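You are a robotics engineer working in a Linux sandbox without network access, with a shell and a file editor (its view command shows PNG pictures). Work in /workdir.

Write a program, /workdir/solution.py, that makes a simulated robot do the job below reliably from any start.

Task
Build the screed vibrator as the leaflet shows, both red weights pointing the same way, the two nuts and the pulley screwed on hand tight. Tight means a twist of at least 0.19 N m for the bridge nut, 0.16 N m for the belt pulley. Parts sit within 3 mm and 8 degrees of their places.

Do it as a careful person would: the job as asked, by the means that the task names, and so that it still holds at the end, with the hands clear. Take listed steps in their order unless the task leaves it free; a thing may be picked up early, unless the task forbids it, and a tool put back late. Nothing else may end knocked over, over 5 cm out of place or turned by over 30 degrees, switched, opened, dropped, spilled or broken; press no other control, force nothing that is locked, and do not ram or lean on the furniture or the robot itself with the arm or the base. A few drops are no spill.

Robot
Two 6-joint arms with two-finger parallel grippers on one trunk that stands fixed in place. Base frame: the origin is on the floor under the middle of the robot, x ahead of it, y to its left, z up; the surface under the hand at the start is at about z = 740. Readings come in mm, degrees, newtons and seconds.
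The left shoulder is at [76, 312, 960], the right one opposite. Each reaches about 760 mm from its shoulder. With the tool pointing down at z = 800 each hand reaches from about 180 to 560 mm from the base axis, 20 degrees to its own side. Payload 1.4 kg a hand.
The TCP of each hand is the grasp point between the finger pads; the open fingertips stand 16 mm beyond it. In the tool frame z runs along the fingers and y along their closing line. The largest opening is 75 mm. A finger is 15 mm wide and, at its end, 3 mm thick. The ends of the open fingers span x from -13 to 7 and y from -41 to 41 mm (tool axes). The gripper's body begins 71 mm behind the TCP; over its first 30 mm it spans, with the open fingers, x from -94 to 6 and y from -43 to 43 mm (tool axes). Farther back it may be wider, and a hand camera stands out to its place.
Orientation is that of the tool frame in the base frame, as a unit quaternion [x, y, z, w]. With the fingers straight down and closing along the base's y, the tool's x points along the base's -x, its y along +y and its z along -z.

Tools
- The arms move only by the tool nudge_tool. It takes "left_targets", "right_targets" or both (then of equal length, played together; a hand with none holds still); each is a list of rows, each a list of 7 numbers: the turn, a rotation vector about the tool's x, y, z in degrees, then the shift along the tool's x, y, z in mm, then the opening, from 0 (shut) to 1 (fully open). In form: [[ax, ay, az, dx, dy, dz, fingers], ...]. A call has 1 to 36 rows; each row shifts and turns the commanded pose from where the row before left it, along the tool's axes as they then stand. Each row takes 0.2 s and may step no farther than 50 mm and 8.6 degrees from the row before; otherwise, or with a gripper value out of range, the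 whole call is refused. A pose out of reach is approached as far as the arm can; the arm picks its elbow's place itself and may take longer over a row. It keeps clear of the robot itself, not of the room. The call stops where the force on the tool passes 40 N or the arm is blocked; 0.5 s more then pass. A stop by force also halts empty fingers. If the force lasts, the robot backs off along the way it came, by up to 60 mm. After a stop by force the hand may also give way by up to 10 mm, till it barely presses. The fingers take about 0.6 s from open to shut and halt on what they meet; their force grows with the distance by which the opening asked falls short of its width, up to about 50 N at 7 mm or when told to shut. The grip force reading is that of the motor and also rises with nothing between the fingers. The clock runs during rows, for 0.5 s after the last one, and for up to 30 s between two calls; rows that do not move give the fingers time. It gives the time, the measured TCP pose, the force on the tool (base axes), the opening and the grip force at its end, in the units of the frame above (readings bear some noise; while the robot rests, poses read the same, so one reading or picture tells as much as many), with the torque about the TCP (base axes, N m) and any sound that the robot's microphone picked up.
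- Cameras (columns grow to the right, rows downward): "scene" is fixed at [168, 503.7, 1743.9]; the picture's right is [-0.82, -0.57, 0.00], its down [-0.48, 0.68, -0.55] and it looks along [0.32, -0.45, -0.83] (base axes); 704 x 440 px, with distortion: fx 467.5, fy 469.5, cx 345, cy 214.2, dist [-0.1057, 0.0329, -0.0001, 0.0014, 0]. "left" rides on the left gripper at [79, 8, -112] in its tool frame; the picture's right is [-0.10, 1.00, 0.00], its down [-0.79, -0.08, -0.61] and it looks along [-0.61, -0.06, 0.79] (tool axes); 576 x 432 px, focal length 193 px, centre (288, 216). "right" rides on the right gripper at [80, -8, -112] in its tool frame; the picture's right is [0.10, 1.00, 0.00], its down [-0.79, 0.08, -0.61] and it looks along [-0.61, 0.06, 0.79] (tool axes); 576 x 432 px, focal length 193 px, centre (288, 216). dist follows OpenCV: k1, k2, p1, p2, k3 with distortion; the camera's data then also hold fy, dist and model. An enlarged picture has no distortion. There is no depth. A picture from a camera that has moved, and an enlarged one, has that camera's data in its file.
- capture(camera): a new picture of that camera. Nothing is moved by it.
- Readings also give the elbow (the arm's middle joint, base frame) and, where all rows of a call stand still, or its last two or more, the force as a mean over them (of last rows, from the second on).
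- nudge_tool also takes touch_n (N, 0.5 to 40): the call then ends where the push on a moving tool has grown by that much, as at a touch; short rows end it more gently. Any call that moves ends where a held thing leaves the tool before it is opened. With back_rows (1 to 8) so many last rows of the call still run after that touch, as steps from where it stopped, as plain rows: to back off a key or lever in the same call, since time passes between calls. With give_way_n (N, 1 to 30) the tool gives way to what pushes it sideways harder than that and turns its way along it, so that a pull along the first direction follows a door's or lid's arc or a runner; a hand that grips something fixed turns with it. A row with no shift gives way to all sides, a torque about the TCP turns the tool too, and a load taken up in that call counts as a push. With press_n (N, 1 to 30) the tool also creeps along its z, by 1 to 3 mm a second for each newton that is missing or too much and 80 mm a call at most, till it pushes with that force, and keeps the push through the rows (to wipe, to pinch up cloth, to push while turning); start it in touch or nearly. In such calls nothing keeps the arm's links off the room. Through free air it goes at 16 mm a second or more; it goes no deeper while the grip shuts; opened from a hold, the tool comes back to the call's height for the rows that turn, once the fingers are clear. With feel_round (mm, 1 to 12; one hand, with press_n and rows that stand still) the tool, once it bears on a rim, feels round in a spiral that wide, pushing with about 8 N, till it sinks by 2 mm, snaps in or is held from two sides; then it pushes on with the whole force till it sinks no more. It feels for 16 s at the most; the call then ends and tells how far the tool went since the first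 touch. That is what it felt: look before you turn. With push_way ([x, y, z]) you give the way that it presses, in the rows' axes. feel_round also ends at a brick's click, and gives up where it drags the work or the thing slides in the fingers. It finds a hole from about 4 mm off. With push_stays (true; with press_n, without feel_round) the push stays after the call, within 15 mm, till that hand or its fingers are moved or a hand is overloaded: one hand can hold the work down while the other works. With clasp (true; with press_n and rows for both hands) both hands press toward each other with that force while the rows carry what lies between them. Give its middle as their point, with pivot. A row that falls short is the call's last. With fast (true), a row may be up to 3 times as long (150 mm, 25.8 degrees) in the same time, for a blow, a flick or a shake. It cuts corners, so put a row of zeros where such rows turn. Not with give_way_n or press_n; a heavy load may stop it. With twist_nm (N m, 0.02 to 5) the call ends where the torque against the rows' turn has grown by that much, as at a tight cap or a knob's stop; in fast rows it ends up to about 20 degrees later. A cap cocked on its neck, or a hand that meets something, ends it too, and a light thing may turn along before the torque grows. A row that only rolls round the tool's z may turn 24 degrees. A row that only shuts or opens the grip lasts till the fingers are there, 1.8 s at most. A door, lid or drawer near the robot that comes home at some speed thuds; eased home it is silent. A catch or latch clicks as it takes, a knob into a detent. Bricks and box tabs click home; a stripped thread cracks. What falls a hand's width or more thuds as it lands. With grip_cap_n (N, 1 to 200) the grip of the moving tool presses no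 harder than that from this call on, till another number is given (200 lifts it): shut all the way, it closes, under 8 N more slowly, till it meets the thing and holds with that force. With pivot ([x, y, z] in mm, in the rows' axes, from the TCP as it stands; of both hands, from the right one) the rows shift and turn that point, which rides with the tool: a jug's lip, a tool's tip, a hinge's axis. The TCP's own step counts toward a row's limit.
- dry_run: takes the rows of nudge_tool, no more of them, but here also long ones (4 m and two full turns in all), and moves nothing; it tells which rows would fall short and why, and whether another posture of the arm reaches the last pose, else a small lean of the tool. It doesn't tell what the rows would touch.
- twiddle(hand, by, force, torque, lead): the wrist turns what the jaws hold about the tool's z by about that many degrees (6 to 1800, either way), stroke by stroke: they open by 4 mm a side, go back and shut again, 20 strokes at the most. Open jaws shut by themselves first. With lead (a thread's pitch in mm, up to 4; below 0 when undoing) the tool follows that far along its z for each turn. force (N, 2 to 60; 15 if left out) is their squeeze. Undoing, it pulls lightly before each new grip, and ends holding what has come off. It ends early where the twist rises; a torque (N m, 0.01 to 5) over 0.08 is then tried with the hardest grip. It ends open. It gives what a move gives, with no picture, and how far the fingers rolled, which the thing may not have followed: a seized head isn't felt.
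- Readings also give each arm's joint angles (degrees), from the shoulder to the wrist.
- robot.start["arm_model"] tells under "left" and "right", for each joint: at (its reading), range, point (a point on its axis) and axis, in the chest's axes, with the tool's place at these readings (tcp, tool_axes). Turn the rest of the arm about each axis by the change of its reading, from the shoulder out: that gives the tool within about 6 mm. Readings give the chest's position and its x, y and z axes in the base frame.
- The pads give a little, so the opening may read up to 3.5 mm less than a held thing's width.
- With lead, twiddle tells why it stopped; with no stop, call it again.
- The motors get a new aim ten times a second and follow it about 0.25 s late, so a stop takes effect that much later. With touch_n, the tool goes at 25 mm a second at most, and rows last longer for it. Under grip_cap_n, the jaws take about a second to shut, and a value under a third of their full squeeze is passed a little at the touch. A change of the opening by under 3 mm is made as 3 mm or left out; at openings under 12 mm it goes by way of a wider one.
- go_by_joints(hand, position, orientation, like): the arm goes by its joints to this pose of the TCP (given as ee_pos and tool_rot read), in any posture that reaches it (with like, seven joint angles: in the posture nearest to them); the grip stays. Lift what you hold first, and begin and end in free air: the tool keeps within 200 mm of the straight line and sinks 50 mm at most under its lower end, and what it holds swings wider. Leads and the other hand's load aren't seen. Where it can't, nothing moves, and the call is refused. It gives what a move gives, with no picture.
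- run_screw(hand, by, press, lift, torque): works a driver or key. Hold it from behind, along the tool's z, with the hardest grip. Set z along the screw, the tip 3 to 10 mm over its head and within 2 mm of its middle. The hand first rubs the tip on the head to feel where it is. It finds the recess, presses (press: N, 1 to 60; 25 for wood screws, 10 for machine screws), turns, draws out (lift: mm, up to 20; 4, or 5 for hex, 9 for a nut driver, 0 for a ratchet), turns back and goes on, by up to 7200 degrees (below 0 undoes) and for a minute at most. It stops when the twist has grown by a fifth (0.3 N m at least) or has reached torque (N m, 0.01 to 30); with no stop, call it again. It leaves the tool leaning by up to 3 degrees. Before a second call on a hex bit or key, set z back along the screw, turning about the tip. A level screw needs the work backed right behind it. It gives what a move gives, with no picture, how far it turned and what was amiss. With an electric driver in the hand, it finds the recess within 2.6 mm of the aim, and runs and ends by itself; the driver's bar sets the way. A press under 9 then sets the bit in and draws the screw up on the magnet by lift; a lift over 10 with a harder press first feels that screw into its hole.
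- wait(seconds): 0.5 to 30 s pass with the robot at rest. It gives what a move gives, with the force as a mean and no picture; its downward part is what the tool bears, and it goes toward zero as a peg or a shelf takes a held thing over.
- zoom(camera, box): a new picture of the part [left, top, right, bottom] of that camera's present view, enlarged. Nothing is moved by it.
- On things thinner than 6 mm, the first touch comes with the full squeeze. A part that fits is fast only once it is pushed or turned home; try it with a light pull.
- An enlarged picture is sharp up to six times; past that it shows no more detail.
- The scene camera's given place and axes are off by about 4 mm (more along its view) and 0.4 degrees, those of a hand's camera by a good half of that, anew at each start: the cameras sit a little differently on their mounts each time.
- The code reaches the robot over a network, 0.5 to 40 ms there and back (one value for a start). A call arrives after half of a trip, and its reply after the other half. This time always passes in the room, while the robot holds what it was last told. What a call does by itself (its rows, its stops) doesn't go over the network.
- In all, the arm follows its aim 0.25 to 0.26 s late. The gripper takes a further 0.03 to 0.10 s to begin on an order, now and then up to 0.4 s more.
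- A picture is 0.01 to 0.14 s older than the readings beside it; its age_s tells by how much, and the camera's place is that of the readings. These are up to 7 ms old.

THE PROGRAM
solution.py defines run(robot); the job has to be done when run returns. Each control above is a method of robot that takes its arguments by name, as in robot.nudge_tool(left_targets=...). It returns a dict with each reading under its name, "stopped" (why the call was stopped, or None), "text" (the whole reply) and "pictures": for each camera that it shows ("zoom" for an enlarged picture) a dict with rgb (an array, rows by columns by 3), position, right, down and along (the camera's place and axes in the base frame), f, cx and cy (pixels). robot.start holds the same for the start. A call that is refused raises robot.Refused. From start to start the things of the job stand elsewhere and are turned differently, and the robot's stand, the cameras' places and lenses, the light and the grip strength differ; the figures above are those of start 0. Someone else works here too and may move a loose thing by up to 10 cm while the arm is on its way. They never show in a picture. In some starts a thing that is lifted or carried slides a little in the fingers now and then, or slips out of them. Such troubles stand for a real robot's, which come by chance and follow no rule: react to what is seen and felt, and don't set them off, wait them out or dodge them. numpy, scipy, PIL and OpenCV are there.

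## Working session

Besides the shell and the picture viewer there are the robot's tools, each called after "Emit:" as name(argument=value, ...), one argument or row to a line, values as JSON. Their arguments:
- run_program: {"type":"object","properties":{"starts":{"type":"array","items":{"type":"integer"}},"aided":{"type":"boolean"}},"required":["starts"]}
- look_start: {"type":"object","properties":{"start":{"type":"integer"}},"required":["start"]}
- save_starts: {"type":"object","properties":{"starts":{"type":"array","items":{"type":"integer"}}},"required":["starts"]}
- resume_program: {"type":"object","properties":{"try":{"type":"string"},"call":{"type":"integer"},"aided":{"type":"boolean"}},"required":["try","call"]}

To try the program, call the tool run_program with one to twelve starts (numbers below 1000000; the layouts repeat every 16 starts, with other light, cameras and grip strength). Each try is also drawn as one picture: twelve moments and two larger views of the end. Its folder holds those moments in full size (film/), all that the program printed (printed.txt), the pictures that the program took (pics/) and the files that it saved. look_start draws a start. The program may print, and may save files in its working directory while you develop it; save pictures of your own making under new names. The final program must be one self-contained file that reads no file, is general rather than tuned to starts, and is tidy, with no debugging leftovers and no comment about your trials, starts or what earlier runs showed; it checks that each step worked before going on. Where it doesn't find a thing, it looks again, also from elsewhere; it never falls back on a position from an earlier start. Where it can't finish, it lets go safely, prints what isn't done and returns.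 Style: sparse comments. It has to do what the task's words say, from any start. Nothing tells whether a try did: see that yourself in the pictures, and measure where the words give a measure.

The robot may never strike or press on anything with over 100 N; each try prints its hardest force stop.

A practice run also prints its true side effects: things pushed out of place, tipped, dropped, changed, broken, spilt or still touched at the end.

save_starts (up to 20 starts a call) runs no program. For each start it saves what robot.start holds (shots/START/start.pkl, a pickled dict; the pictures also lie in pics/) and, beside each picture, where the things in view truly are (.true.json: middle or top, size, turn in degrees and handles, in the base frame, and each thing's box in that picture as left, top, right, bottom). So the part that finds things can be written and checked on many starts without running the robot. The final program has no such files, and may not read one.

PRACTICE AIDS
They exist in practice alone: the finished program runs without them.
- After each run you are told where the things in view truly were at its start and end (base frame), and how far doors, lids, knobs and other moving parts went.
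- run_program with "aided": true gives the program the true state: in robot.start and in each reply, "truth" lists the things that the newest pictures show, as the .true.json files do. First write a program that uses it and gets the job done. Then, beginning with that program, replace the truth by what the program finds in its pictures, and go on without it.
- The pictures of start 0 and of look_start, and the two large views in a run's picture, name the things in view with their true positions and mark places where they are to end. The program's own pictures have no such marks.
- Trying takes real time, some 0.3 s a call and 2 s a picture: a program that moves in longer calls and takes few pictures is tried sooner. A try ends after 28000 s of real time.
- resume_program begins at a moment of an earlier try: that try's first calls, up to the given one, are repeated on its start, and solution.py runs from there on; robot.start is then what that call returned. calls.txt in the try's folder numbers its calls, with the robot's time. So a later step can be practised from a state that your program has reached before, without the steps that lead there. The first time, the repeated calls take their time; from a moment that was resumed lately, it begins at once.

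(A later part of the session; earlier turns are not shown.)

```bash
cd /workdir && sed -n 1,520p solution.py
```

```text
"""Assembles the screed vibrator with two soft arms, guided by their hand cameras.

Poses are 4x4 matrices in mm and degrees. The arms' joint offsets are calibrated on the
fixed base plate, and every fine move is corrected from edge fits of the parts' outlines.
"""
from contextlib import suppress
from dataclasses import dataclass, replace
from itertools import permutations, product, takewhile

import cv2
import numpy as np
from scipy.optimize import least_squares
from scipy.spatial import ConvexHull
from scipy.spatial.transform import Rotation

SIDE = {"left": 1, "right": -1}
NOMINAL_BENCH = 740.0
UP = np.array([0.0, 0.0, 1.0])


class Trouble(Exception):
    """A step did not work out."""


# ---------------------------------------------------------------- frames and kinematics

def cos_sin(angle):
    return np.cos(np.radians(angle)), np.sin(np.radians(angle))


def rx(angle):
    c, s = cos_sin(angle)
    return np.array([[1, 0, 0], [0, c, -s], [0, s, c]])


def ry(angle):
    c, s = cos_sin(angle)
    return np.array([[c, 0, s], [0, 1, 0], [-s, 0, c]])


def rz(angle):
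    c, s = cos_sin(angle)
    return np.array([[c, -s, 0], [s, c, 0], [0, 0, 1]])


def rot(vector):
    return cv2.Rodrigues(np.radians(np.asarray(vector, float)))[0]


def rotvec(T):
    return Rotation.from_matrix(T[:3, :3]).as_rotvec(degrees=True)


def frame(R=None, p=(0, 0, 0)):
    T = np.eye(4)
    if R is not None:
        T[:3, :3] = R
    T[:3, 3] = p
    return T


def shift(x=0.0, y=0.0, z=0.0):
    return frame(p=(x, y, z))


def spin(angle):
    return frame(rz(angle))


def inv(T):
    return frame(T[:3, :3].T, -T[:3, :3].T @ T[:3, 3])


def apply(T, points):
    return np.asarray(points, float) @ T[:3, :3].T + T[:3, 3]


def norm(v):
    return float(np.linalg.norm(v))


def wrap(angle, period=360):
    return (angle + period / 2) % period - period / 2


def bearing_of(v):
    return float(np.degrees(np.arctan2(v[1], v[0])))


def lean_of(T):
    return float(np.degrees(np.arccos(np.clip(T[2, 2], -1, 1))))


def upright(T):
    axis = np.cross(T[:3, 2], UP)
    return frame(rot(axis / max(norm(axis), 1e-9) * lean_of(T)) @ T[:3, :3], T[:3, 3])


def about(point, R):
    return shift(*point) @ frame(R) @ shift(*np.negative(point))


def tool_axes(heading, tilt, roll=0):
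    """Fingers down, then tilted to point along the heading; the camera trails."""
    return rz(heading) @ ry(180 - tilt) @ rz(roll)


def between(A, B, step, turn):
    """Poses from A (left out) to B, at most step and turn apart."""
    D = inv(A) @ B
    v = rotvec(D)
    n = int(max(1, np.ceil(norm(D[:3, 3]) / step), np.ceil(norm(v) / turn)))
    return [A @ frame(rot(v * i / n), D[:3, 3] * i / n) for i in range(1, n + 1)]


def eased(A, B, step, turn):
    """The same with the last step drawn out, so that a soft arm does not overshoot."""
    poses = [A, *between(A, B, step, turn)]
    D = inv(poses[-2]) @ B
    return poses[1:-1] + [poses[-2] @ frame(rot(share * rotvec(D)), share * D[:3, 3]) for share in (0.6, 0.88, 1)]


UPPER_ARM, FOREARM, WRIST, HAND = 264.0, np.array([-60.0, 0, 245]), 74.0, np.array([44, 0, 166.4])


def shoulder(side):
    return np.array([60.0, 300.0 * side, 960.0])


def forward(side, q):
    pitch = ry(q[1] + q[2] + q[3])
    R = pitch @ rx(q[4]) @ rz(q[5])
    p = (20, 0, 0) + UPPER_ARM * ry(q[1])[:, 2] + ry(q[1] + q[2]) @ FOREARM + WRIST * pitch[:, 2] + R @ HAND
    return frame(rz(q[0]), shoulder(side)) @ frame(R, p)


def inverse(side, T):
    """Joint angles for a tool pose; beyond reach the elbow comes out straight."""
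    w = T[:3, 3] - T[:3, :3] @ HAND - shoulder(side)
    swing = bearing_of(w)
    M = rz(-swing) @ T[:3, :3]
    pitch = np.arctan2(M[0, 2], M[2, 2]) % (2 * np.pi)
    r, z = np.hypot(w[0], w[1]) - 20 - WRIST * np.sin(pitch), w[2] - WRIST * np.cos(pitch)
    fore = norm(FOREARM)
    bend = np.arccos(np.clip((r * r + z * z - UPPER_ARM ** 2 - fore ** 2) / (2 * UPPER_ARM * fore), -1, 1))
    lift = np.arctan2(r, z) - np.arctan2(fore * np.sin(bend), UPPER_ARM + fore * np.cos(bend))
    elbow = bend + np.arctan2(-FOREARM[0], FOREARM[2])
    rest = lift, elbow, pitch - lift - elbow, -np.arcsin(np.clip(M[1, 2], -1, 1)), np.arctan2(M[1, 0], M[1, 1])
    return np.array([swing, *np.degrees(rest)])


def joint_margin(side, q):
    low, high = (-66, -80, 24, -85, -82, -114), (140, 112, 165, 85, 82, 114)
    q = q * (side, 1, 1, 1, 1, 1)
    return float(min(((q - low) * (1, 1, 0.5, 1, 1, 1)).min(), (high - q).min()))


def reachable(side, T):
    """The pose itself, or one near it that keeps the joints off their ends."""
    q = inverse(side, T)
    allowed = np.clip(q, (-145, -86, 17, -87, -87, -117), (145, 116, 173, 87, 87, 117))
    return T if (q == allowed).all() else forward(side, allowed)


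# ---------------------------------------------------------------- shapes

def arc(radius, start, stop, count):
    return radius * np.column_stack(cos_sin(np.linspace(start, stop, count)))


def hexagon(flats, turn=0):
    return arc(flats / np.sqrt(3), turn, turn + 300, 6)


def rounded(hx, hy, radius):
    corner = arc(radius, 0, 90, 5) + (hx - radius, hy - radius)
    return np.vstack([corner, corner[::-1] * (-1, 1), -corner, corner[::-1] * (1, -1)])


class Outline:
    """A circle (given by its radius) or a convex polygon around the origin."""

    def __init__(self, form):
        self.radius = float(form) if np.isscalar(form) else None
        self.xy = arc(form, 0, 352.5, 48) if self.radius else np.array(form, float)
        self.sides = np.roll(self.xy, -1, 0) - self.xy
        self.lengths = np.hypot(*self.sides.T)
        self.extent = np.hypot(*self.xy.T).max()
        dense = self.along(self.lengths.sum() / 400)[0]
        angles = np.arctan2(dense[:, 1], dense[:, 0])
        self.polar = np.sort(angles), np.hypot(*dense.T)[np.argsort(angles)]

    def along(self, step):
        ends = np.r_[0, np.cumsum(self.lengths)]
        n = max(12, int(ends[-1] / step))
        if self.radius:
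            unit = arc(1, 0, 360 - 360 / n, n)
            return self.radius * unit, unit[:, ::-1] * (-1, 1)
        t = (np.arange(n) + 0.5) / n * ends[-1]
        i = np.searchsorted(ends, t) - 1
        way = self.sides[i] / self.lengths[i, None]
        return self.xy[i] + way * (t - ends[i])[:, None], way

    def depth(self, x, y):
        return (self.radius or np.interp(np.arctan2(y, x), *self.polar)) - np.hypot(x, y)


class Solid:
    """Upright prism. Edges to fit: t(op), b(ottom), s(ides), and the bore's top (i) and bottom (j)."""

    def __init__(self, form, z0, z1, bore=None, at=(0, 0), edges="tbsij", step=1.5):
        self.outer, self.bore = Outline(form), None if bore is None else Outline(bore)
        self.z0, self.z1, self.at, self.edges, self.step = z0, z1, np.array(at, float), edges, step
        points, ways = [np.zeros((0, 3))], [np.zeros((0, 3))]
        for key, outline, z in (("t", self.outer, z1), ("b", self.outer, z0), ("i", self.bore, z1), ("j", self.bore, z0)):
            if key in edges and outline:
                p, d = outline.along(step)
                points.append(np.c_[p + self.at, np.full(len(p), z)])
                ways.append(np.c_[d, np.zeros(len(p))])
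        self.points, self.ways = np.vstack(points), np.vstack(ways)
        rim = self.outer.along(9)[0] + self.at
        self.surface = np.vstack([np.c_[rim, np.full(len(rim), z)] for z in np.linspace(z0, z1, int((z1 - z0) / 15) + 2)])

    def samples(self, eye):
        if "s" not in self.edges:
            return self.points, self.ways
        e, xy = eye[:2] - self.at, self.outer.xy
        if self.outer.radius:
            half = np.degrees(np.arccos(min(1, self.outer.radius / max(norm(e), 1e-6))))
            xy = arc(self.outer.radius, bearing_of(e) - half, bearing_of(e) + half, 2)
        elif len(xy) != 6:
            seen = np.arctan2((xy - e) @ (-e[1], e[0]), (e - xy) @ e)
            xy = xy[[seen.argmin(), seen.argmax()]]
        n = max(2, int((self.z1 - self.z0) / self.step))
        z = self.z0 + (np.arange(n) + 0.5) / n * (self.z1 - self.z0)
        sides = np.c_[np.repeat(xy + self.at, n, 0), np.tile(z, len(xy))]
        return np.vstack([self.points, sides]), np.vstack([self.ways, np.tile(UP, (len(sides), 1))])

    def hides(self, points, eye):
        ray = eye - points
        rise = np.where(abs(ray[:, 2]) < 1e-6, 1e-6, ray[:, 2])
        ta, tb = (self.z0 + 0.15 - points[:, 2]) / rise, (self.z1 - 0.15 - points[:, 2]) / rise
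        p, run = points[:, :2] - self.at, (ray[:, :2] ** 2).sum(1) + 1e-9
        middle = -(p * ray[:, :2]).sum(1) / run
        miss = ((p + middle[:, None] * ray[:, :2]) ** 2).sum(1)
        half = np.sqrt(np.maximum(0, self.outer.extent ** 2 - miss) / run)
        t0 = np.maximum(np.clip(np.minimum(ta, tb), 0, 1), middle - half)
        t1 = np.minimum(np.clip(np.maximum(ta, tb), 0, 1), middle + half)
        k, hidden = np.flatnonzero(t1 > t0), np.zeros(len(points), bool)
        if len(k):
            t = t0[k, None] + (t1 - t0)[k, None] * np.linspace(0, 1, 9)
            x, y = p[k, :1] + t * ray[k, :1], p[k, 1:] + t * ray[k, 1:2]
            inside = self.outer.depth(x, y) > 0.25
            if self.bore:
                inside &= self.bore.depth(x, y) < -0.25
            hidden[k] = inside.any(1)
        return hidden


class Moved:
    """A solid in another pose."""

    def __init__(self, body, pose):
        self.body, self.pose, self.surface = body, pose, apply(pose, body.surface)

    def samples(self, eye):
        points, ways = self.body.samples(apply(inv(self.pose), eye))
        return apply(self.pose, points), ways @ self.pose[:3, :3].T

    def hides(self, points, eye):
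        return self.body.hides(apply(inv(self.pose), points), apply(inv(self.pose), eye))


class Wire:
    """A polyline of edges that hides nothing."""

    def __init__(self, corners, step=1.2):
        corners = np.array(corners, float)
        sides = np.diff(corners, axis=0)
        lengths = np.linalg.norm(sides, axis=1)
        counts = np.maximum(4, lengths / step).astype(int)
        self.points = np.vstack([a + d * (np.arange(n)[:, None] + 0.5) / n for a, d, n in zip(corners, sides, counts)])
        self.ways = np.repeat(sides / lengths[:, None], counts, 0)

    def samples(self, eye):
        return self.points, self.ways

    def hides(self, points, eye):
        return np.zeros(len(points), bool)


class Hull:
    """A convex body that only hides."""

    def __init__(self, corners):
        self.surface = np.array(corners, float)
        self.planes = np.unique(ConvexHull(corners).equations.round(6), axis=0)

    def hides(self, points, eye):
        a = points @ self.planes[:, :3].T + self.planes[:, 3]
        b = self.planes[:, :3] @ eye + self.planes[:, 3]
        t = a / np.where(a == b, 1e-9, a - b)
        enter = np.where((a > 0) & (b <= 0), t, 0).max(1)
        leave = np.where((a <= 0) & (b > 0), t, 1).min(1)
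        return (enter < leave) & ~((a > 0) & (b > 0)).any(1)


def box(hx, hy, z0, z1, radius=0.0, at=(0, 0)):
    """An obstacle with rounded upright edges: pose, half sizes, radius."""
    return shift(*at, (z0 + z1) / 2), (hx, hy, (z1 - z0) / 2), radius


def drum(radius, z0, z1, at=(0, 0)):
    return box(radius, radius, z0, z1, radius, at)


@dataclass(eq=False)
class Kind:
    name: str
    shape: list
    boxes: list
    height: float
    period: int = 0          # turn that maps it onto itself; 0 if round
    width: float = 0.0       # between the fingers
    tip: float = 3.0         # height of the fingertips on it
    grip_at: tuple = (0, 0)
    grip_turns: tuple = ()   # headings of the hand, in its axes; any if empty
    tilts: tuple = (-16, -8, 8, 15, 22, 29, 36, 42, 48)
    middle: tuple = (0, 0)
    sure: float = 0.62       # quality of a fit that identifies it
    flanks: tuple = ()       # further edges, which help when it is seen from the side
    flat: "Kind" = None      # if it stands on its rim, what it is once laid flat

    def __post_init__(self):
        self.surface = np.vstack([body.surface for body in self.shape])
        self.radius = np.hypot(*(self.surface[:, :2] - self.middle).T).max()
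        self.bulk = np.linalg.norm(self.surface - (*self.middle, self.height / 2), axis=1).max()


POST_Y, STUD_TOP, BRIDGE_LEVEL, SEAT_FLOOR = 72.0, 118.7, 89.8, 18.8
SHAFT_LEVEL, SHAFT_TOP = 19.0, 121.0
POSTS = [(0, -POST_Y), (0, POST_Y)]


def base_shape():
    shape = [Solid(rounded(50, 100, 8.6), 0, 11.7, edges="tb", step=4),
             Solid(26.9, 11.7, 24.7, bore=20.35, edges="tbi", step=3),
             Solid(20.35, 11.7, SEAT_FLOOR, bore=10.9, edges="ti", step=3)]
    shape += [Solid(12.1, 11.7, 12.7, at=at, edges="t", step=3) for at in product((-35, 35), (-82, 82))]
    for at in POSTS:
        shape += [Solid(12.9, 17.7, BRIDGE_LEVEL, at=at, edges="ts", step=3),
                  Solid(15.9, 11.7, 12.7, at=at, edges="b", step=4),
                  Solid(7.9, BRIDGE_LEVEL, STUD_TOP - 1.5, at=at, edges="bs", step=2),
                  Solid(6.4, STUD_TOP - 1.5, STUD_TOP, at=at, edges="t", step=2)]
    return shape


def bridge_shape():
    corner = arc(12, 0, 90, 4) + (4, 4)
    arm = np.vstack([corner, [(-54, 16), (-54, -16)], corner[::-1] * (1, -1)])
    shape = [Solid(26.87, 0, 14, bore=12.85, edges="ti", step=2),
             *(Solid(arm * s, 0, 14, bore=8.47, at=(POST_Y * s, 0), edges="ti", step=2) for s in (-1, 1))]
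    for body, other in permutations(shape, 2):
        outside = other.outer.depth(*(body.points[:, :2] - other.at).T) < 0
        body.points, body.ways = body.points[outside], body.ways[outside]
    return shape


WEIGHT_OUTLINE = np.vstack([[(24, -11.8)], arc(18.07, 30, 150, 7), [(-24, -11.8)], arc(52, 242.5, 297.5, 9)])
SIXTHS = tuple(range(0, 360, 60))

BASE = Kind("base", base_shape(),
            [box(50, 100, 0, 13, 8), drum(27, 0, 24.7), *(drum(7, 0, 22, at) for at in product((-35, 35), (-82, 82))),
             *(drum(13, 0, BRIDGE_LEVEL, at) for at in POSTS), *(drum(8, 0, STUD_TOP, at) for at in POSTS)], 11.7, 180)
BEARING = Kind("bearing",
               [Solid(20, 0, 11.15, bore=8.7, edges="t", step=2), Solid(18.86, 11.15, 12, bore=9.3, edges="t", step=2),
                Solid(16.75, 11.9, 12, bore=12.03, edges="ti"), Solid(11.5, 11.15, 12, bore=9.28, edges="i")],
               [drum(20, 0, 12)], 12, width=40, tip=5, flanks=(Solid(20, 0.85, 11.15, edges="bs", step=2),))
SHAFT = Kind("shaft",
             [Solid(8.35, 0, 12, edges=""), Solid(15, 12, 17.2, edges="t"), Solid(14.3, 17.2, 17.9, edges=""),
              Solid(hexagon(19.1), 17.9, 69.1, edges="tbs"), Solid(8.35, 69.1, 89.8, edges="tbs"),
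              Solid(5.9, 90.8, 100.5, edges="s"), Solid(4.42, 100.5, 102, edges="t")],
             [drum(15, 0, 18), drum(11, 0, 69), drum(8.5, 0, 102)], 102, 60, width=19.1, tip=52, grip_turns=SIXTHS,
             tilts=(8, 15, 22, 29, 36, 44, 52, 60), sure=0.55)
LAID_DOWN = frame(ry(95), (0, 0, 11.5)) @ shift(z=-58)
LYING_SHAFT = Kind("shaft",
                   [Moved(body, LAID_DOWN) for body in
                    (Solid(8.35, 0.8, 12, edges="bs"), Solid(15, 12, 17.2, edges="tbs"), Solid(10.7, 17.9, 69.1, edges="s"),
                     Solid(8.35, 69.1, 89.8, edges="ts"), Solid(5.9, 90.8, 101, edges="ts"))],
                   [(LAID_DOWN @ T, half, radius) for T, half, radius in SHAFT.boxes], 30, 360,
                   width=20.5, grip_turns=(0, 180), tilts=(-32, -26, 8, 22, 36, 42), middle=(-7, 0), sure=0.58)
WEIGHT = Kind("weight", [Solid(WEIGHT_OUTLINE, 0, 18, bore=hexagon(19.67))],
              [box(24, 21, 0, 18, 4, (0, -31)), drum(18.1, 0, 18)], 18, 360,
              width=48, tip=4, grip_at=(0, -24), grip_turns=(90, 270), middle=(0, -17))
SPACER = Kind("spacer", [Solid(16, 0.56, 12.35, bore=11.6, edges="tb"), Solid(15.37, 12.35, 13, bore=12.15, edges="ti")],
              [drum(16, 0, 13)], 13, width=32)
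BRIDGE = Kind("bridge", bridge_shape(), [box(88, 16, 0, 14, 12), drum(27, 0, 14)], 14, 180,
              width=53.8, grip_turns=tuple(a + b for a in (0, 180) for b in (0, -12, 12, -24, 24)))
NUT = Kind("nut", [Solid(hexagon(24), 0, 13, bore=8.23, edges="ti", step=1)], [drum(13.5, 0, 13)], 13, 60,
           width=24, tip=4, grip_turns=SIXTHS, sure=0.76, flanks=(Solid(hexagon(24), 0, 13, edges="bs"),))
PULLEY = Kind("pulley",
              [Solid(28, 0.4, 4.4, edges="tbs"), Solid(18, 4.4, 15.4, edges=""), Solid(28, 15.4, 19.4, bore=22, edges="bs"),
               Solid(27.5, 19.4, 20, bore=22, edges="ti"), Solid(22, 16, 17, edges=""), Solid(11, 17, 20, bore=6.34, edges="ti")],
              [drum(28, 0, 20)], 20, width=56, tip=2)
BLOCK = Kind("block", [Solid(rounded(40, 40, 4.3), 0, 30, bore=9, edges="tbi", step=2.5)], [box(40, 40, 0, 30)], 30, 90)
PARTS_LIST = {"bearing": 2, "shaft": 1, "weight": 2, "spacer": 1, "bridge": 1, "nut": 2, "pulley": 1}


def on_rim(kind):
    """A part as it may come to stand when it drops, its axis along y."""
    faces = [frame(rx(turn), kind.width / 2 * UP) @ shift(z=-kind.height / 2) for turn in (90, -90)]
    shape = [Moved(body, T) for T in faces for body in kind.shape] + [Moved(body, faces[0]) for body in kind.flanks]
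    return Kind(kind.name, shape, [box(kind.radius, kind.height / 2, 0, kind.width)], kind.width, 180, tilts=(), flat=kind)


ON_RIM = [on_rim(kind) for kind in (BEARING, SPACER, NUT, PULLEY)]


# ---------------------------------------------------------------- the gripper

FULL_OPENING = 75.0
FINGER_LEVELS = (15.0, -13.0, -37.0, -47.0, -63.0)
FINGER_BACK = (-7.5, -40.0, -68.0, -94.0, -94.0)
FINGER_THICKNESS = (3.0, 7.6, 17.5, 24.0, 34.0)
FINGER_FRONT = 6.2
PAD = np.array([-1.0, 0.0, 9.0])
TIP_CORNERS = np.array(list(product((5.9, -7.4), (-2.8, 2.8), [14.8])))


def finger_edges(opening):
    corners = np.array([(5.8, 17.2, -36), (5.8, 7.56, -12.7), (5.9, 2.7, 14.6), (5.9, 0, 14.6), (-7.4, 0, 14.6), (-38.1, 0, -29)])
    return [Wire((corners + (0, opening / 2 + 0.1, 0)) * (1, s, 1)) for s in (-1, 1)]


def gripper_hulls(opening):
    sections = [np.array(list(product((back - 1, FINGER_FRONT + 0.5), (opening / 2, opening / 2 + thick + 1), [z + 0.3])))
                for z, back, thick in zip(FINGER_LEVELS, FINGER_BACK, FINGER_THICKNESS)]
    hulls = [Hull(np.vstack([sections[i], sections[j]]) * (1, s, 1)) for i, j in ((0, 1), (1, 4)) for s in (-1, 1)]
    return hulls + [Hull(list(product((-94, 10), (-46, 46), (-62, -104)))), Hull(list(product((-76, -10), (-32, 32), (-104, -240))))]


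def shell(xs, ys, zs, step):
    axes = [np.linspace(a, b, int(abs(b - a) / step) + 2) for a, b in (xs, ys, zs)]
    grid = np.array(list(product(*axes)))
    return grid[((grid == grid.min(0)) | (grid == grid.max(0))).any(1)]


def finger_cloud():
    slices = []
    for z in (15, 11, 7, 2, -4, -11, -19, -28, -37, -47, -55):
        back, thick = (np.interp(-z, np.negative(FINGER_LEVELS), v) for v in (FINGER_BACK, FINGER_THICKNESS))
        slices.append(np.c_[np.unique(shell((back, FINGER_FRONT), (0, thick), (0, 0), 7 if z > 0 else 12)[:, :2], axis=0)])
        slices[-1] = np.c_[slices[-1], np.full(len(slices[-1]), z)]
    return np.vstack(slices)


FINGER_CLOUD = finger_cloud()
BODY_CLOUD = np.vstack([shell((-94, 8), (-43, 43), (-64, -101), 13), shell((-76, -12), (-32, 32), (-110, -250), 33),
                        shell((0, 70), (-8, 8), (-118, -134), 17), shell((72, 100), (-22, 22), (-106, -138), 15)])
ABOVE_TIPS = np.r_[np.tile(FINGER_CLOUD[:, 2] < -10, 2), np.ones(len(BODY_CLOUD), bool)]


def gripper_cloud(opening):
    finger = FINGER_CLOUD + (0, opening / 2, 0)
    return np.vstack([finger, finger * (1, -1, 1), BODY_CLOUD])


class Obstacles:
    def __init__(self, boxes, floor):
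        poses, halves, radii = zip(*boxes)
        self.into, self.floor = np.array([inv(T) for T in poses]), floor
        self.half, self.radius = np.array(halves, float)[:, None], np.array(radii, float)[:, None]

    def gaps(self, points, pick=slice(None)):
        into, radius = self.into[pick], self.radius[pick]
        d = abs(points @ into[:, :3, :3].transpose(0, 2, 1) + into[:, None, :3, 3]) - self.half[pick]
        x, y = d[..., 0] + radius, d[..., 1] + radius
        flat = np.hypot(np.maximum(x, 0), np.maximum(y, 0)) + np.minimum(np.maximum(x, y), 0) - radius
        return np.hypot(np.maximum(flat, 0), np.maximum(d[..., 2], 0)) + np.minimum(np.maximum(flat, d[..., 2]), 0)

    def clearance(self, points, enough=40.0):
        middle = (points.min(0) + points.max(0)) / 2
        near = self.gaps(middle[None])[:, 0] < np.linalg.norm(points - middle, axis=1).max() + enough
        return float(self.gaps(points, near).min(initial=enough))


# ---------------------------------------------------------------- edge fitting

@dataclass
class Fit:
    pose: np.ndarray     # in the camera's frame
    quality: float       # share of the expected edges that are there
    seen: float = 0.0    # share of the unobstructed edges that are in view


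def hidden_by(shape, points, eye):
    return np.any([body.hides(points, eye) for body in shape], 0)


def disc(radius, cell, levels=(0,)):
    axis = np.arange(-int(radius / cell), int(radius / cell) + 1) * cell
    grid = np.stack(np.meshgrid(axis, axis, levels), -1).reshape(-1, 3)
    return grid[np.hypot(grid[:, 0], grid[:, 1]) <= radius + cell / 2]


class View:
    """A picture; poses of things are in the camera's frame."""

    def __init__(self, picture):
        self.rgb, self.f = picture["rgb"], picture["f"]
        self.centre = np.array([picture["cx"], picture["cy"]]) - 0.5
        self.size = np.array(self.rgb.shape[1::-1])
        axes = np.array([picture["right"], picture["down"], picture["along"]], float).T
        self.told = frame(Rotation.from_matrix(axes).as_matrix(), picture["position"])
        self.image = cv2.GaussianBlur(np.sqrt(self.rgb.astype(np.float32) + 8) * 16, (0, 0), 0.8)
        self.blockers, self.joints, self.hand = [], None, None

    def pixels(self, X):
        return self.f * X[..., :2] / np.maximum(X[..., 2:], 1e-3) + self.centre
```

Emit:
run_program(
  starts=[132,133,134,135,136,137,138,139,140,141,142,143],
  aided=false,
)

```text
start 132: the program ran to its end; ended at 2144 s after 1557 calls; force stops 0; side effects: none; picture: runs/071_start132/film.png
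truly, at the start (base frame, mm): sealed bearing middle [497.0, 176.0, 746.0], turned -120.0 degrees; vibrator shaft middle [681.0, 179.0, 791.0], turned 63.0 degrees; eccentric weight middle [394.0, 1.0, 749.0], turned 71.0 degrees; brass spacer middle [462.0, 392.0, 746.0], turned 53.0 degrees; eccentric weight middle [657.0, -5.0, 749.0], turned -47.0 degrees; sealed bearing middle [597.0, 382.0, 746.0], turned -3.0 degrees; bearing bridge middle [560.0, -299.0, 747.0], turned 142.0 degrees; bridge nut middle [419.0, 145.0, 746.0], turned -128.0 degrees; bridge nut middle [367.0, 271.0, 746.0], turned 77.0 degrees; belt pulley middle [475.0, -94.0, 750.0], turned 122.0 degrees; shaft block middle [600.0, 250.0, 755.0], turned -90.0 degrees
truly, at the end (base frame, mm): sealed bearing middle [520.0, 50.0, 834.0], turned -69.0 degrees; vibrator shaft middle [520.0, 50.0, 810.0], turned 32.0 degrees; eccentric weight middle [503.0, 49.0, 786.0], turned -88.0 degrees; brass spacer middle [520.0, 50.0, 802.0], turned 35.0 degrees; eccentric weight middle [503.0, 49.0, 817.0], turned -88.0 degrees; bearing bridge middle [519.0, 50.0, 838.0], turned -90.0 degrees; bridge nut middle [520.0, -22.0, 851.0], turned -128.0 degrees; bridge nut middle [520.0, 122.0, 851.0], turned 94.0 degrees; belt pulley middle [519.0, 50.0, 860.0], turned -172.0 degrees
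spacer: the spacer is not where it was

start 133: the program ran to its end; ended at 2091 s after 1537 calls; force stops 0; side effects: none; picture: runs/071_start133/film.png
truly, at the start (base frame, mm): sealed bearing middle [326.0, 330.0, 746.0], turned -138.0 degrees; vibrator shaft middle [141.0, 747.0, 791.0], turned -59.0 degrees; eccentric weight middle [293.0, 258.0, 749.0], turned 128.0 degrees; brass spacer middle [267.0, 662.0, 746.0], turned 33.0 degrees; eccentric weight middle [503.0, 183.0, 749.0], turned 156.0 degrees; sealed bearing middle [283.0, 842.0, 746.0], turned 149.0 degrees; bearing bridge middle [527.0, 394.0, 747.0], turned 129.0 degrees; bridge nut middle [71.0, 790.0, 746.0], turned 21.0 degrees; bridge nut middle [279.0, 423.0, 746.0], turned 69.0 degrees; belt pulley middle [707.0, 101.0, 750.0], turned 147.0 degrees; shaft block middle [318.0, 601.0, 755.0], turned -45.0 degrees
truly, at the end (base frame, mm): vibrator shaft middle [403.0, 403.0, 810.0], turned -105.0 degrees; eccentric weight middle [391.0, 391.0, 817.0], turned -45.0 degrees; brass spacer middle [403.0, 402.0, 802.0], turned 43.0 degrees; eccentric weight middle [391.0, 391.0, 786.0], turned -45.0 degrees; sealed bearing middle [403.0, 403.0, 834.0], turned 125.0 degrees; bearing bridge middle [403.0, 404.0, 838.0], turned 135.0 degrees; bridge nut middle [454.0, 352.0, 851.0], turned -45.0 degrees; bridge nut middle [352.0, 454.0, 851.0], turned 6.0 degrees; belt pulley middle [403.0, 403.0, 860.0], turned -155.0 degrees; shaft block middle [318.0, 601.0, 755.0], turned -45.0 degrees
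lower bearing: the bearing is not where it was
lower bearing: the bearing is not where it was
lower bearing: the bearing is not where it was

start 134: the program ran to its end; ended at 2307 s after 1635 calls; force stops 0; side effects: none; picture: runs/071_start134/film.png
truly, at the start (base frame, mm): sealed bearing middle [368.0, 191.0, 746.0], turned 134.0 degrees; vibrator shaft middle [420.0, -145.0, 752.0], turned 179.0 degrees; eccentric weight middle [382.0, -125.0, 749.0], turned -11.0 degrees; brass spacer middle [368.0, -1.0, 746.0], turned 115.0 degrees; eccentric weight middle [472.0, -258.0, 749.0], turned -173.0 degrees; sealed bearing middle [450.0, 312.0, 746.0], turned 25.0 degrees; bearing bridge middle [671.0, -362.0, 747.0], turned 124.0 degrees; bridge nut middle [528.0, 19.0, 746.0], turned 22.0 degrees; bridge nut middle [458.0, 151.0, 746.0], turned -154.0 degrees; belt pulley middle [418.0, -514.0, 750.0], turned 7.0 degrees; shaft block middle [600.0, 100.0, 755.0], turned -90.0 degrees
truly, at the end (base frame, mm): sealed bearing middle [520.0, -100.0, 765.0], turned 93.0 degrees; vibrator shaft middle [519.0, -100.0, 810.0], turned -96.0 degrees; eccentric weight middle [502.0, -98.0, 786.0], turned -97.0 degrees; brass spacer middle [520.0, -100.0, 802.0], turned 67.0 degrees; eccentric weight middle [503.0, -98.0, 817.0], turned -97.0 degrees; sealed bearing middle [520.0, -100.0, 834.0], turned -6.0 degrees; bearing bridge middle [520.0, -100.0, 838.0], turned -90.0 degrees; bridge nut middle [520.0, -28.0, 851.0], turned 47.0 degrees; bridge nut middle [520.0, -172.0, 851.0], turned -120.0 degrees; belt pulley middle [519.0, -100.0, 860.0], turned 130.0 degrees
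shaft: the shaft is not where it was
shaft: the shaft is not where it was
shaft: the shaft is not where it was

start 135: the program ran to its end; ended at 2195 s after 1538 calls; force stops 0; side effects: none; picture: runs/071_start135/film.png
truly, at the start (base frame, mm): sealed bearing middle [417.0, 105.0, 746.0], turned 115.0 degrees; vibrator shaft middle [407.0, 263.0, 791.0], turned -14.0 degrees; eccentric weight middle [327.0, -126.0, 749.0], turned -85.0 degrees; brass spacer middle [502.0, 175.0, 746.0], turned 72.0 degrees; eccentric weight middle [524.0, -93.0, 749.0], turned 103.0 degrees; sealed bearing middle [546.0, 500.0, 746.0], turned -139.0 degrees; bearing bridge middle [684.0, -260.0, 747.0], turned 1.0 degrees; bridge nut middle [490.0, 281.0, 746.0], turned -122.0 degrees; bridge nut middle [398.0, 334.0, 746.0], turned -160.0 degrees; belt pulley middle [467.0, -338.0, 750.0], turned 137.0 degrees
truly, at the end (base frame, mm): sealed bearing middle [520.0, 50.0, 765.0], turned 123.0 degrees; vibrator shaft middle [520.0, 50.0, 810.0], turned -25.0 degrees; eccentric weight middle [503.0, 48.0, 786.0], turned -85.0 degrees; brass spacer middle [519.0, 50.0, 802.0], turned 142.0 degrees; eccentric weight middle [503.0, 48.0, 817.0], turned -85.0 degrees; sealed bearing middle [520.0, 50.0, 834.0], turned 175.0 degrees; bearing bridge middle [519.0, 50.0, 838.0], turned 90.0 degrees; bridge nut middle [520.0, 122.0, 851.0], turned -149.0 degrees; bridge nut middle [520.0, -22.0, 851.0], turned 174.0 degrees; belt pulley middle [519.0, 50.0, 860.0], turned -92.0 degrees

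start 136: the program ran to its end; ended at 2080 s after 1433 calls; force stops 0; side effects: none; picture: runs/071_start136/film.png
truly, at the start (base frame, mm): sealed bearing middle [526.0, 279.0, 746.0], turned -175.0 degrees; vibrator shaft middle [459.0, 431.0, 791.0], turned 7.0 degrees; eccentric weight middle [325.0, -32.0, 749.0], turned 148.0 degrees; brass spacer middle [521.0, 143.0, 746.0], turned 95.0 degrees; eccentric weight middle [425.0, -67.0, 749.0], turned 112.0 degrees; sealed bearing middle [619.0, 83.0, 746.0], turned 47.0 degrees; bearing bridge middle [597.0, -154.0, 747.0], turned -27.0 degrees; bridge nut middle [393.0, 56.0, 746.0], turned 110.0 degrees; bridge nut middle [405.0, 349.0, 746.0], turned -148.0 degrees; belt pulley middle [414.0, -350.0, 750.0], turned -84.0 degrees; shaft block middle [600.0, 200.0, 755.0], turned -90.0 degrees
truly, at the end (base frame, mm): sealed bearing middle [520.0, 0.0, 765.0], turned 163.0 degrees; vibrator shaft middle [520.0, 0.0, 810.0], turned -35.0 degrees; eccentric weight middle [503.0, 1.0, 786.0], turned -95.0 degrees; brass spacer middle [520.0, 0.0, 802.0], turned 148.0 degrees; eccentric weight middle [503.0, 1.0, 817.0], turned -95.0 degrees; sealed bearing middle [520.0, 0.0, 834.0], turned 56.0 degrees; bearing bridge middle [520.0, 0.0, 838.0], turned 90.0 degrees; bridge nut middle [520.0, -72.0, 851.0], turned 116.0 degrees; bridge nut middle [520.0, 72.0, 851.0], turned -137.0 degrees; belt pulley middle [520.0, 0.0, 860.0], turned 13.0 degrees
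upper weight: the weight is not where it was

start 137: the program ran to its end; ended at 2218 s after 1631 calls; force stops 0; side effects: none; picture: runs/071_start137/film.png
truly, at the start (base frame, mm): sealed bearing middle [483.0, 30.0, 746.0], turned 27.0 degrees; vibrator shaft middle [600.0, -133.0, 791.0], turned -96.0 degrees; eccentric weight middle [369.0, -232.0, 749.0], turned -180.0 degrees; brass spacer middle [346.0, 289.0, 746.0], turned -15.0 degrees; eccentric weight middle [569.0, -250.0, 749.0], turned -1.0 degrees; sealed bearing middle [624.0, 329.0, 746.0], turned -16.0 degrees; bearing bridge middle [671.0, -350.0, 747.0], turned -95.0 degrees; bridge nut middle [412.0, 98.0, 746.0], turned 22.0 degrees; bridge nut middle [443.0, 176.0, 746.0], turned -142.0 degrees; belt pulley middle [541.0, -519.0, 750.0], turned 124.0 degrees
truly, at the end (base frame, mm): sealed bearing middle [520.0, -100.0, 834.0], turned 26.0 degrees; vibrator shaft middle [520.0, -100.0, 810.0], turned -94.0 degrees; eccentric weight middle [503.0, -99.0, 817.0], turned -94.0 degrees; brass spacer middle [520.0, -100.0, 802.0], turned -117.0 degrees; eccentric weight middle [503.0, -99.0, 786.0], turned -94.0 degrees; sealed bearing middle [520.0, -100.0, 765.0], turned -38.0 degrees; bearing bridge middle [520.0, -100.0, 838.0], turned -90.0 degrees; bridge nut middle [520.0, -172.0, 851.0], turned 64.0 degrees; bridge nut middle [520.0, -28.0, 851.0], turned -124.0 degrees; belt pulley middle [520.0, -100.0, 860.0], turned -106.0 degrees
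upper bearing: the bearing is not where it was
upper bearing: the bearing is not where it was

start 138: the program ran to its end; ended at 1984 s after 1403 calls; force stops 0; side effects: none; picture: runs/071_start138/film.png
truly, at the start (base frame, mm): sealed bearing middle [240.0, -420.0, 746.0], turned 51.0 degrees; vibrator shaft middle [406.0, -220.0, 791.0], turned -44.0 degrees; eccentric weight middle [266.0, -646.0, 749.0], turned 24.0 degrees; brass spacer middle [489.0, -184.0, 746.0], turned -83.0 degrees; eccentric weight middle [153.0, -470.0, 749.0], turned 41.0 degrees; sealed bearing middle [694.0, 41.0, 746.0], turned -62.0 degrees; bearing bridge middle [468.0, -473.0, 747.0], turned -140.0 degrees; bridge nut middle [518.0, -30.0, 746.0], turned -50.0 degrees; bridge nut middle [526.0, 42.0, 746.0], turned -93.0 degrees; belt pulley middle [106.0, -575.0, 750.0], turned -142.0 degrees; leaflet middle [588.0, -605.0, 873.0], turned -140.0 degrees
truly, at the end (base frame, mm): sealed bearing middle [403.0, -332.0, 765.0], turned 97.0 degrees; vibrator shaft middle [403.0, -333.0, 810.0], turned 105.0 degrees; eccentric weight middle [391.0, -321.0, 786.0], turned -135.0 degrees; brass spacer middle [403.0, -333.0, 802.0], turned 63.0 degrees; eccentric weight middle [391.0, -321.0, 817.0], turned -135.0 degrees; bearing bridge middle [403.0, -332.0, 838.0], turned -135.0 degrees; bridge nut middle [352.0, -383.0, 851.0], turned -18.0 degrees; bridge nut middle [454.0, -281.0, 851.0], turned -86.0 degrees; belt pulley middle [403.0, -333.0, 860.0], turned 174.0 degrees
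upper weight: the arm was stopped on its way

start 139: the program ran to its end; ended at 1918 s after 1355 calls; force stops 0; side effects: none; picture: runs/071_start139/film.png
truly, at the start (base frame, mm): sealed bearing middle [304.0, 154.0, 746.0], turned 48.0 degrees; vibrator shaft middle [410.0, 239.0, 791.0], turned -103.0 degrees; eccentric weight middle [405.0, 113.0, 749.0], turned -15.0 degrees; brass spacer middle [484.0, 532.0, 746.0], turned -33.0 degrees; eccentric weight middle [539.0, -109.0, 749.0], turned 53.0 degrees; sealed bearing middle [481.0, 403.0, 746.0], turned -146.0 degrees; bearing bridge middle [583.0, -354.0, 747.0], turned 150.0 degrees; bridge nut middle [563.0, 492.0, 746.0], turned 125.0 degrees; bridge nut middle [749.0, 374.0, 746.0], turned -22.0 degrees; belt pulley middle [372.0, -232.0, 750.0], turned -130.0 degrees
truly, at the end (base frame, mm): sealed bearing middle [520.0, 150.0, 834.0], turned 79.0 degrees; vibrator shaft middle [520.0, 150.0, 810.0], turned -90.0 degrees; eccentric weight middle [503.0, 150.0, 786.0], turned -90.0 degrees; brass spacer middle [520.0, 150.0, 802.0], turned -55.0 degrees; eccentric weight middle [503.0, 150.0, 817.0], turned -90.0 degrees; sealed bearing middle [520.0, 150.0, 765.0], turned -177.0 degrees; bearing bridge middle [520.0, 150.0, 838.0], turned -90.0 degrees; bridge nut middle [520.0, 78.0, 851.0], turned 94.0 degrees; bridge nut middle [520.0, 222.0, 851.0], turned -22.0 degrees; belt pulley middle [520.0, 150.0, 860.0], turned -45.0 degrees

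start 140: the program ran to its end; ended at 2163 s after 1499 calls; force stops 0; side effects: none; picture: runs/071_start140/film.png
truly, at the start (base frame, mm): sealed bearing middle [506.0, 362.0, 746.0], turned -54.0 degrees; vibrator shaft middle [614.0, 397.0, 791.0], turned -159.0 degrees; eccentric weight middle [301.0, -119.0, 749.0], turned 25.0 degrees; brass spacer middle [582.0, 258.0, 746.0], turned -95.0 degrees; eccentric weight middle [500.0, 88.0, 749.0], turned 53.0 degrees; sealed bearing middle [379.0, 55.0, 746.0], turned 88.0 degrees; bearing bridge middle [509.0, -227.0, 747.0], turned -4.0 degrees; bridge nut middle [372.0, 261.0, 746.0], turned 102.0 degrees; bridge nut middle [481.0, 262.0, 746.0], turned -149.0 degrees; belt pulley middle [549.0, -325.0, 750.0], turned -119.0 degrees
truly, at the end (base frame, mm): sealed bearing middle [520.0, -50.0, 834.0], turned -86.0 degrees; vibrator shaft middle [520.0, -50.0, 810.0], turned 145.0 degrees; eccentric weight middle [503.0, -48.0, 786.0], turned -95.0 degrees; eccentric weight middle [503.0, -48.0, 817.0], turned -95.0 degrees; sealed bearing middle [520.0, -50.0, 765.0], turned 69.0 degrees; bearing bridge middle [520.0, -50.0, 838.0], turned 90.0 degrees; bridge nut middle [520.0, 22.0, 851.0], turned 98.0 degrees; bridge nut middle [520.0, -122.0, 851.0], turned 174.0 degrees; belt pulley middle [520.0, -50.0, 860.0], turned 4.0 degrees
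pulley: the pulley slipped out

start 141: the program ran to its end; ended at 2537 s after 1825 calls; force stops 0; side effects: none; picture: runs/071_start141/film.png
truly, at the start (base frame, mm): sealed bearing middle [383.0, 136.0, 746.0], turned 75.0 degrees; vibrator shaft middle [672.0, 280.0, 791.0], turned 6.0 degrees; eccentric weight middle [393.0, -275.0, 749.0], turned 27.0 degrees; brass spacer middle [597.0, 64.0, 746.0], turned 162.0 degrees; eccentric weight middle [378.0, -127.0, 749.0], turned -145.0 degrees; sealed bearing middle [437.0, 60.0, 746.0], turned 177.0 degrees; bearing bridge middle [539.0, -236.0, 747.0], turned -9.0 degrees; bridge nut middle [763.0, 328.0, 746.0], turned -158.0 degrees; bridge nut middle [587.0, 244.0, 746.0], turned -126.0 degrees; belt pulley middle [603.0, -395.0, 750.0], turned -92.0 degrees
truly, at the end (base frame, mm): sealed bearing middle [520.0, -50.0, 765.0], turned 16.0 degrees; vibrator shaft middle [520.0, -50.0, 810.0], turned -24.0 degrees; eccentric weight middle [503.0, -52.0, 817.0], turned -83.0 degrees; brass spacer middle [519.0, -50.0, 802.0], turned 133.0 degrees; eccentric weight middle [503.0, -52.0, 786.0], turned -83.0 degrees; sealed bearing middle [520.0, -50.0, 834.0], turned -177.0 degrees; bearing bridge middle [520.0, -50.0, 838.0], turned 90.0 degrees; bridge nut middle [520.0, 22.0, 851.0], turned -137.0 degrees; bridge nut middle [520.0, -122.0, 851.0], turned -126.0 degrees; belt pulley middle [520.0, -50.0, 860.0], turned 22.0 degrees
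lower bearing: the lower bearing does not go on
bridge: the bridge is not where it was

start 142: the program ran to its end; ended at 2085 s after 1476 calls; force stops 0; side effects: none; picture: runs/071_start142/film.png
truly, at the start (base frame, mm): sealed bearing middle [421.0, 21.0, 746.0], turned 144.0 degrees; vibrator shaft middle [456.0, 237.0, 791.0], turned -6.0 degrees; eccentric weight middle [389.0, -260.0, 749.0], turned -90.0 degrees; brass spacer middle [449.0, 82.0, 746.0], turned 83.0 degrees; eccentric weight middle [269.0, -48.0, 749.0], turned 50.0 degrees; sealed bearing middle [482.0, 367.0, 746.0], turned 10.0 degrees; bearing bridge middle [641.0, -91.0, 747.0], turned 77.0 degrees; bridge nut middle [545.0, 452.0, 746.0], turned 161.0 degrees; bridge nut middle [509.0, 259.0, 746.0], turned -17.0 degrees; belt pulley middle [522.0, -249.0, 750.0], turned 141.0 degrees
truly, at the end (base frame, mm): sealed bearing middle [520.0, 49.0, 834.0], turned 166.0 degrees; vibrator shaft middle [520.0, 49.0, 810.0], turned -29.0 degrees; eccentric weight middle [503.0, 49.0, 786.0], turned -89.0 degrees; brass spacer middle [519.0, 49.0, 802.0], turned 90.0 degrees; eccentric weight middle [503.0, 49.0, 817.0], turned -89.0 degrees; sealed bearing middle [520.0, 50.0, 765.0], turned -19.0 degrees; bearing bridge middle [519.0, 50.0, 838.0], turned 90.0 degrees; bridge nut middle [520.0, -22.0, 851.0], turned 110.0 degrees; bridge nut middle [520.0, 122.0, 851.0], turned -24.0 degrees; belt pulley middle [520.0, 49.0, 860.0], turned -104.0 degrees

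start 143: the program ran to its end; ended at 2064 s after 1485 calls; force stops 0; side effects: none; picture: runs/071_start143/film.png
truly, at the start (base frame, mm): sealed bearing middle [372.0, 308.0, 746.0], turned 124.0 degrees; vibrator shaft middle [486.0, 400.0, 791.0], turned -115.0 degrees; eccentric weight middle [421.0, 133.0, 749.0], turned -112.0 degrees; brass spacer middle [39.0, 542.0, 746.0], turned 30.0 degrees; eccentric weight middle [613.0, 162.0, 749.0], turned 103.0 degrees; sealed bearing middle [159.0, 460.0, 746.0], turned 136.0 degrees; bearing bridge middle [575.0, 422.0, 747.0], turned 142.0 degrees; bridge nut middle [389.0, 528.0, 746.0], turned 71.0 degrees; bridge nut middle [471.0, 535.0, 746.0], turned -152.0 degrees; belt pulley middle [687.0, 102.0, 750.0], turned 19.0 degrees; shaft block middle [283.0, 636.0, 755.0], turned -45.0 degrees
truly, at the end (base frame, mm): sealed bearing middle [368.0, 438.0, 765.0], turned 148.0 degrees; vibrator shaft middle [368.0, 438.0, 810.0], turned -103.0 degrees; eccentric weight middle [356.0, 426.0, 786.0], turned -43.0 degrees; eccentric weight middle [356.0, 426.0, 817.0], turned -43.0 degrees; sealed bearing middle [368.0, 438.0, 834.0], turned 135.0 degrees; bearing bridge middle [368.0, 438.0, 838.0], turned 135.0 degrees; bridge nut middle [317.0, 489.0, 851.0], turned 131.0 degrees; bridge nut middle [419.0, 387.0, 851.0], turned -112.0 degrees; belt pulley middle [368.0, 438.0, 860.0], turned 71.0 degrees; shaft block middle [283.0, 636.0, 755.0], turned -45.0 degrees
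spacer: the spacer is not where it was
spacer: the arm was stopped on its way
upper bearing: the arm was stopped on its way
second nut: the nut is not where it was
```

```bash
cd /workdir && ls runs/071_start132 runs/071_start132/film && for d in runs/071_start*; do echo "== $d"; cat $d/printed.txt; done; cmp solution.py runs/071_start132/solution.py 2>&1 | head -1; tail -25 runs/071_start140/calls.txt | cut -c1-260
```

```text
runs/071_start132:
calls.txt
film
film.png
pics
printed.txt
solution.py

runs/071_start132/film:
00_0s.png
01_55s.png
02_104s.png
03_206s.png
04_324s.png
05_502s.png
06_692s.png
07_853s.png
08_1053s.png
09_1443s.png
10_1777s.png
11_2144s.png
== runs/071_start132
spacer: the spacer is not where it was
== runs/071_start133
lower bearing: the bearing is not where it was
lower bearing: the bearing is not where it was
lower bearing: the bearing is not where it was
== runs/071_start134
shaft: the shaft is not where it was
shaft: the shaft is not where it was
shaft: the shaft is not where it was
== runs/071_start135
== runs/071_start136
upper weight: the weight is not where it was
== runs/071_start137
upper bearing: the bearing is not where it was
upper bearing: the bearing is not where it was
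== runs/071_start138
upper weight: the arm was stopped on its way
== runs/071_start139
== runs/071_start140
pulley: the pulley slipped out
== runs/071_start141
lower bearing: the lower bearing does not go on
bridge: the bridge is not where it was
== runs/071_start142
== runs/071_start143
spacer: the spacer is not where it was
spacer: the arm was stopped on its way
upper bearing: the arm was stopped on its way
second nut: the nut is not where it was
1475 2125.2 s zoom
1476 2126.9 s nudge_tool
1477 2132.4 s nudge_tool
1478 2133.5 s nudge_tool
1479 2137.4 s nudge_tool
1480 2139.8 s nudge_tool
1481 2140.8 s wait
1482 2140.8 s zoom
1483 2140.8 s zoom
1484 2142.3 s nudge_tool
1485 2143.3 s wait
1486 2143.3 s zoom
1487 2144.4 s nudge_tool
1488 2146.4 s nudge_tool
1489 2147.5 s nudge_tool
1490 2149.0 s nudge_tool
1491 2151.3 s nudge_tool
1492 2152.3 s wait
1493 2153.3 s wait
1494 2154.3 s wait
1495 2154.4 s zoom
1496 2154.4 s zoom
1497 2154.5 s zoom
1498 2156.3 s nudge_tool
1499 2162.8 s nudge_tool
```

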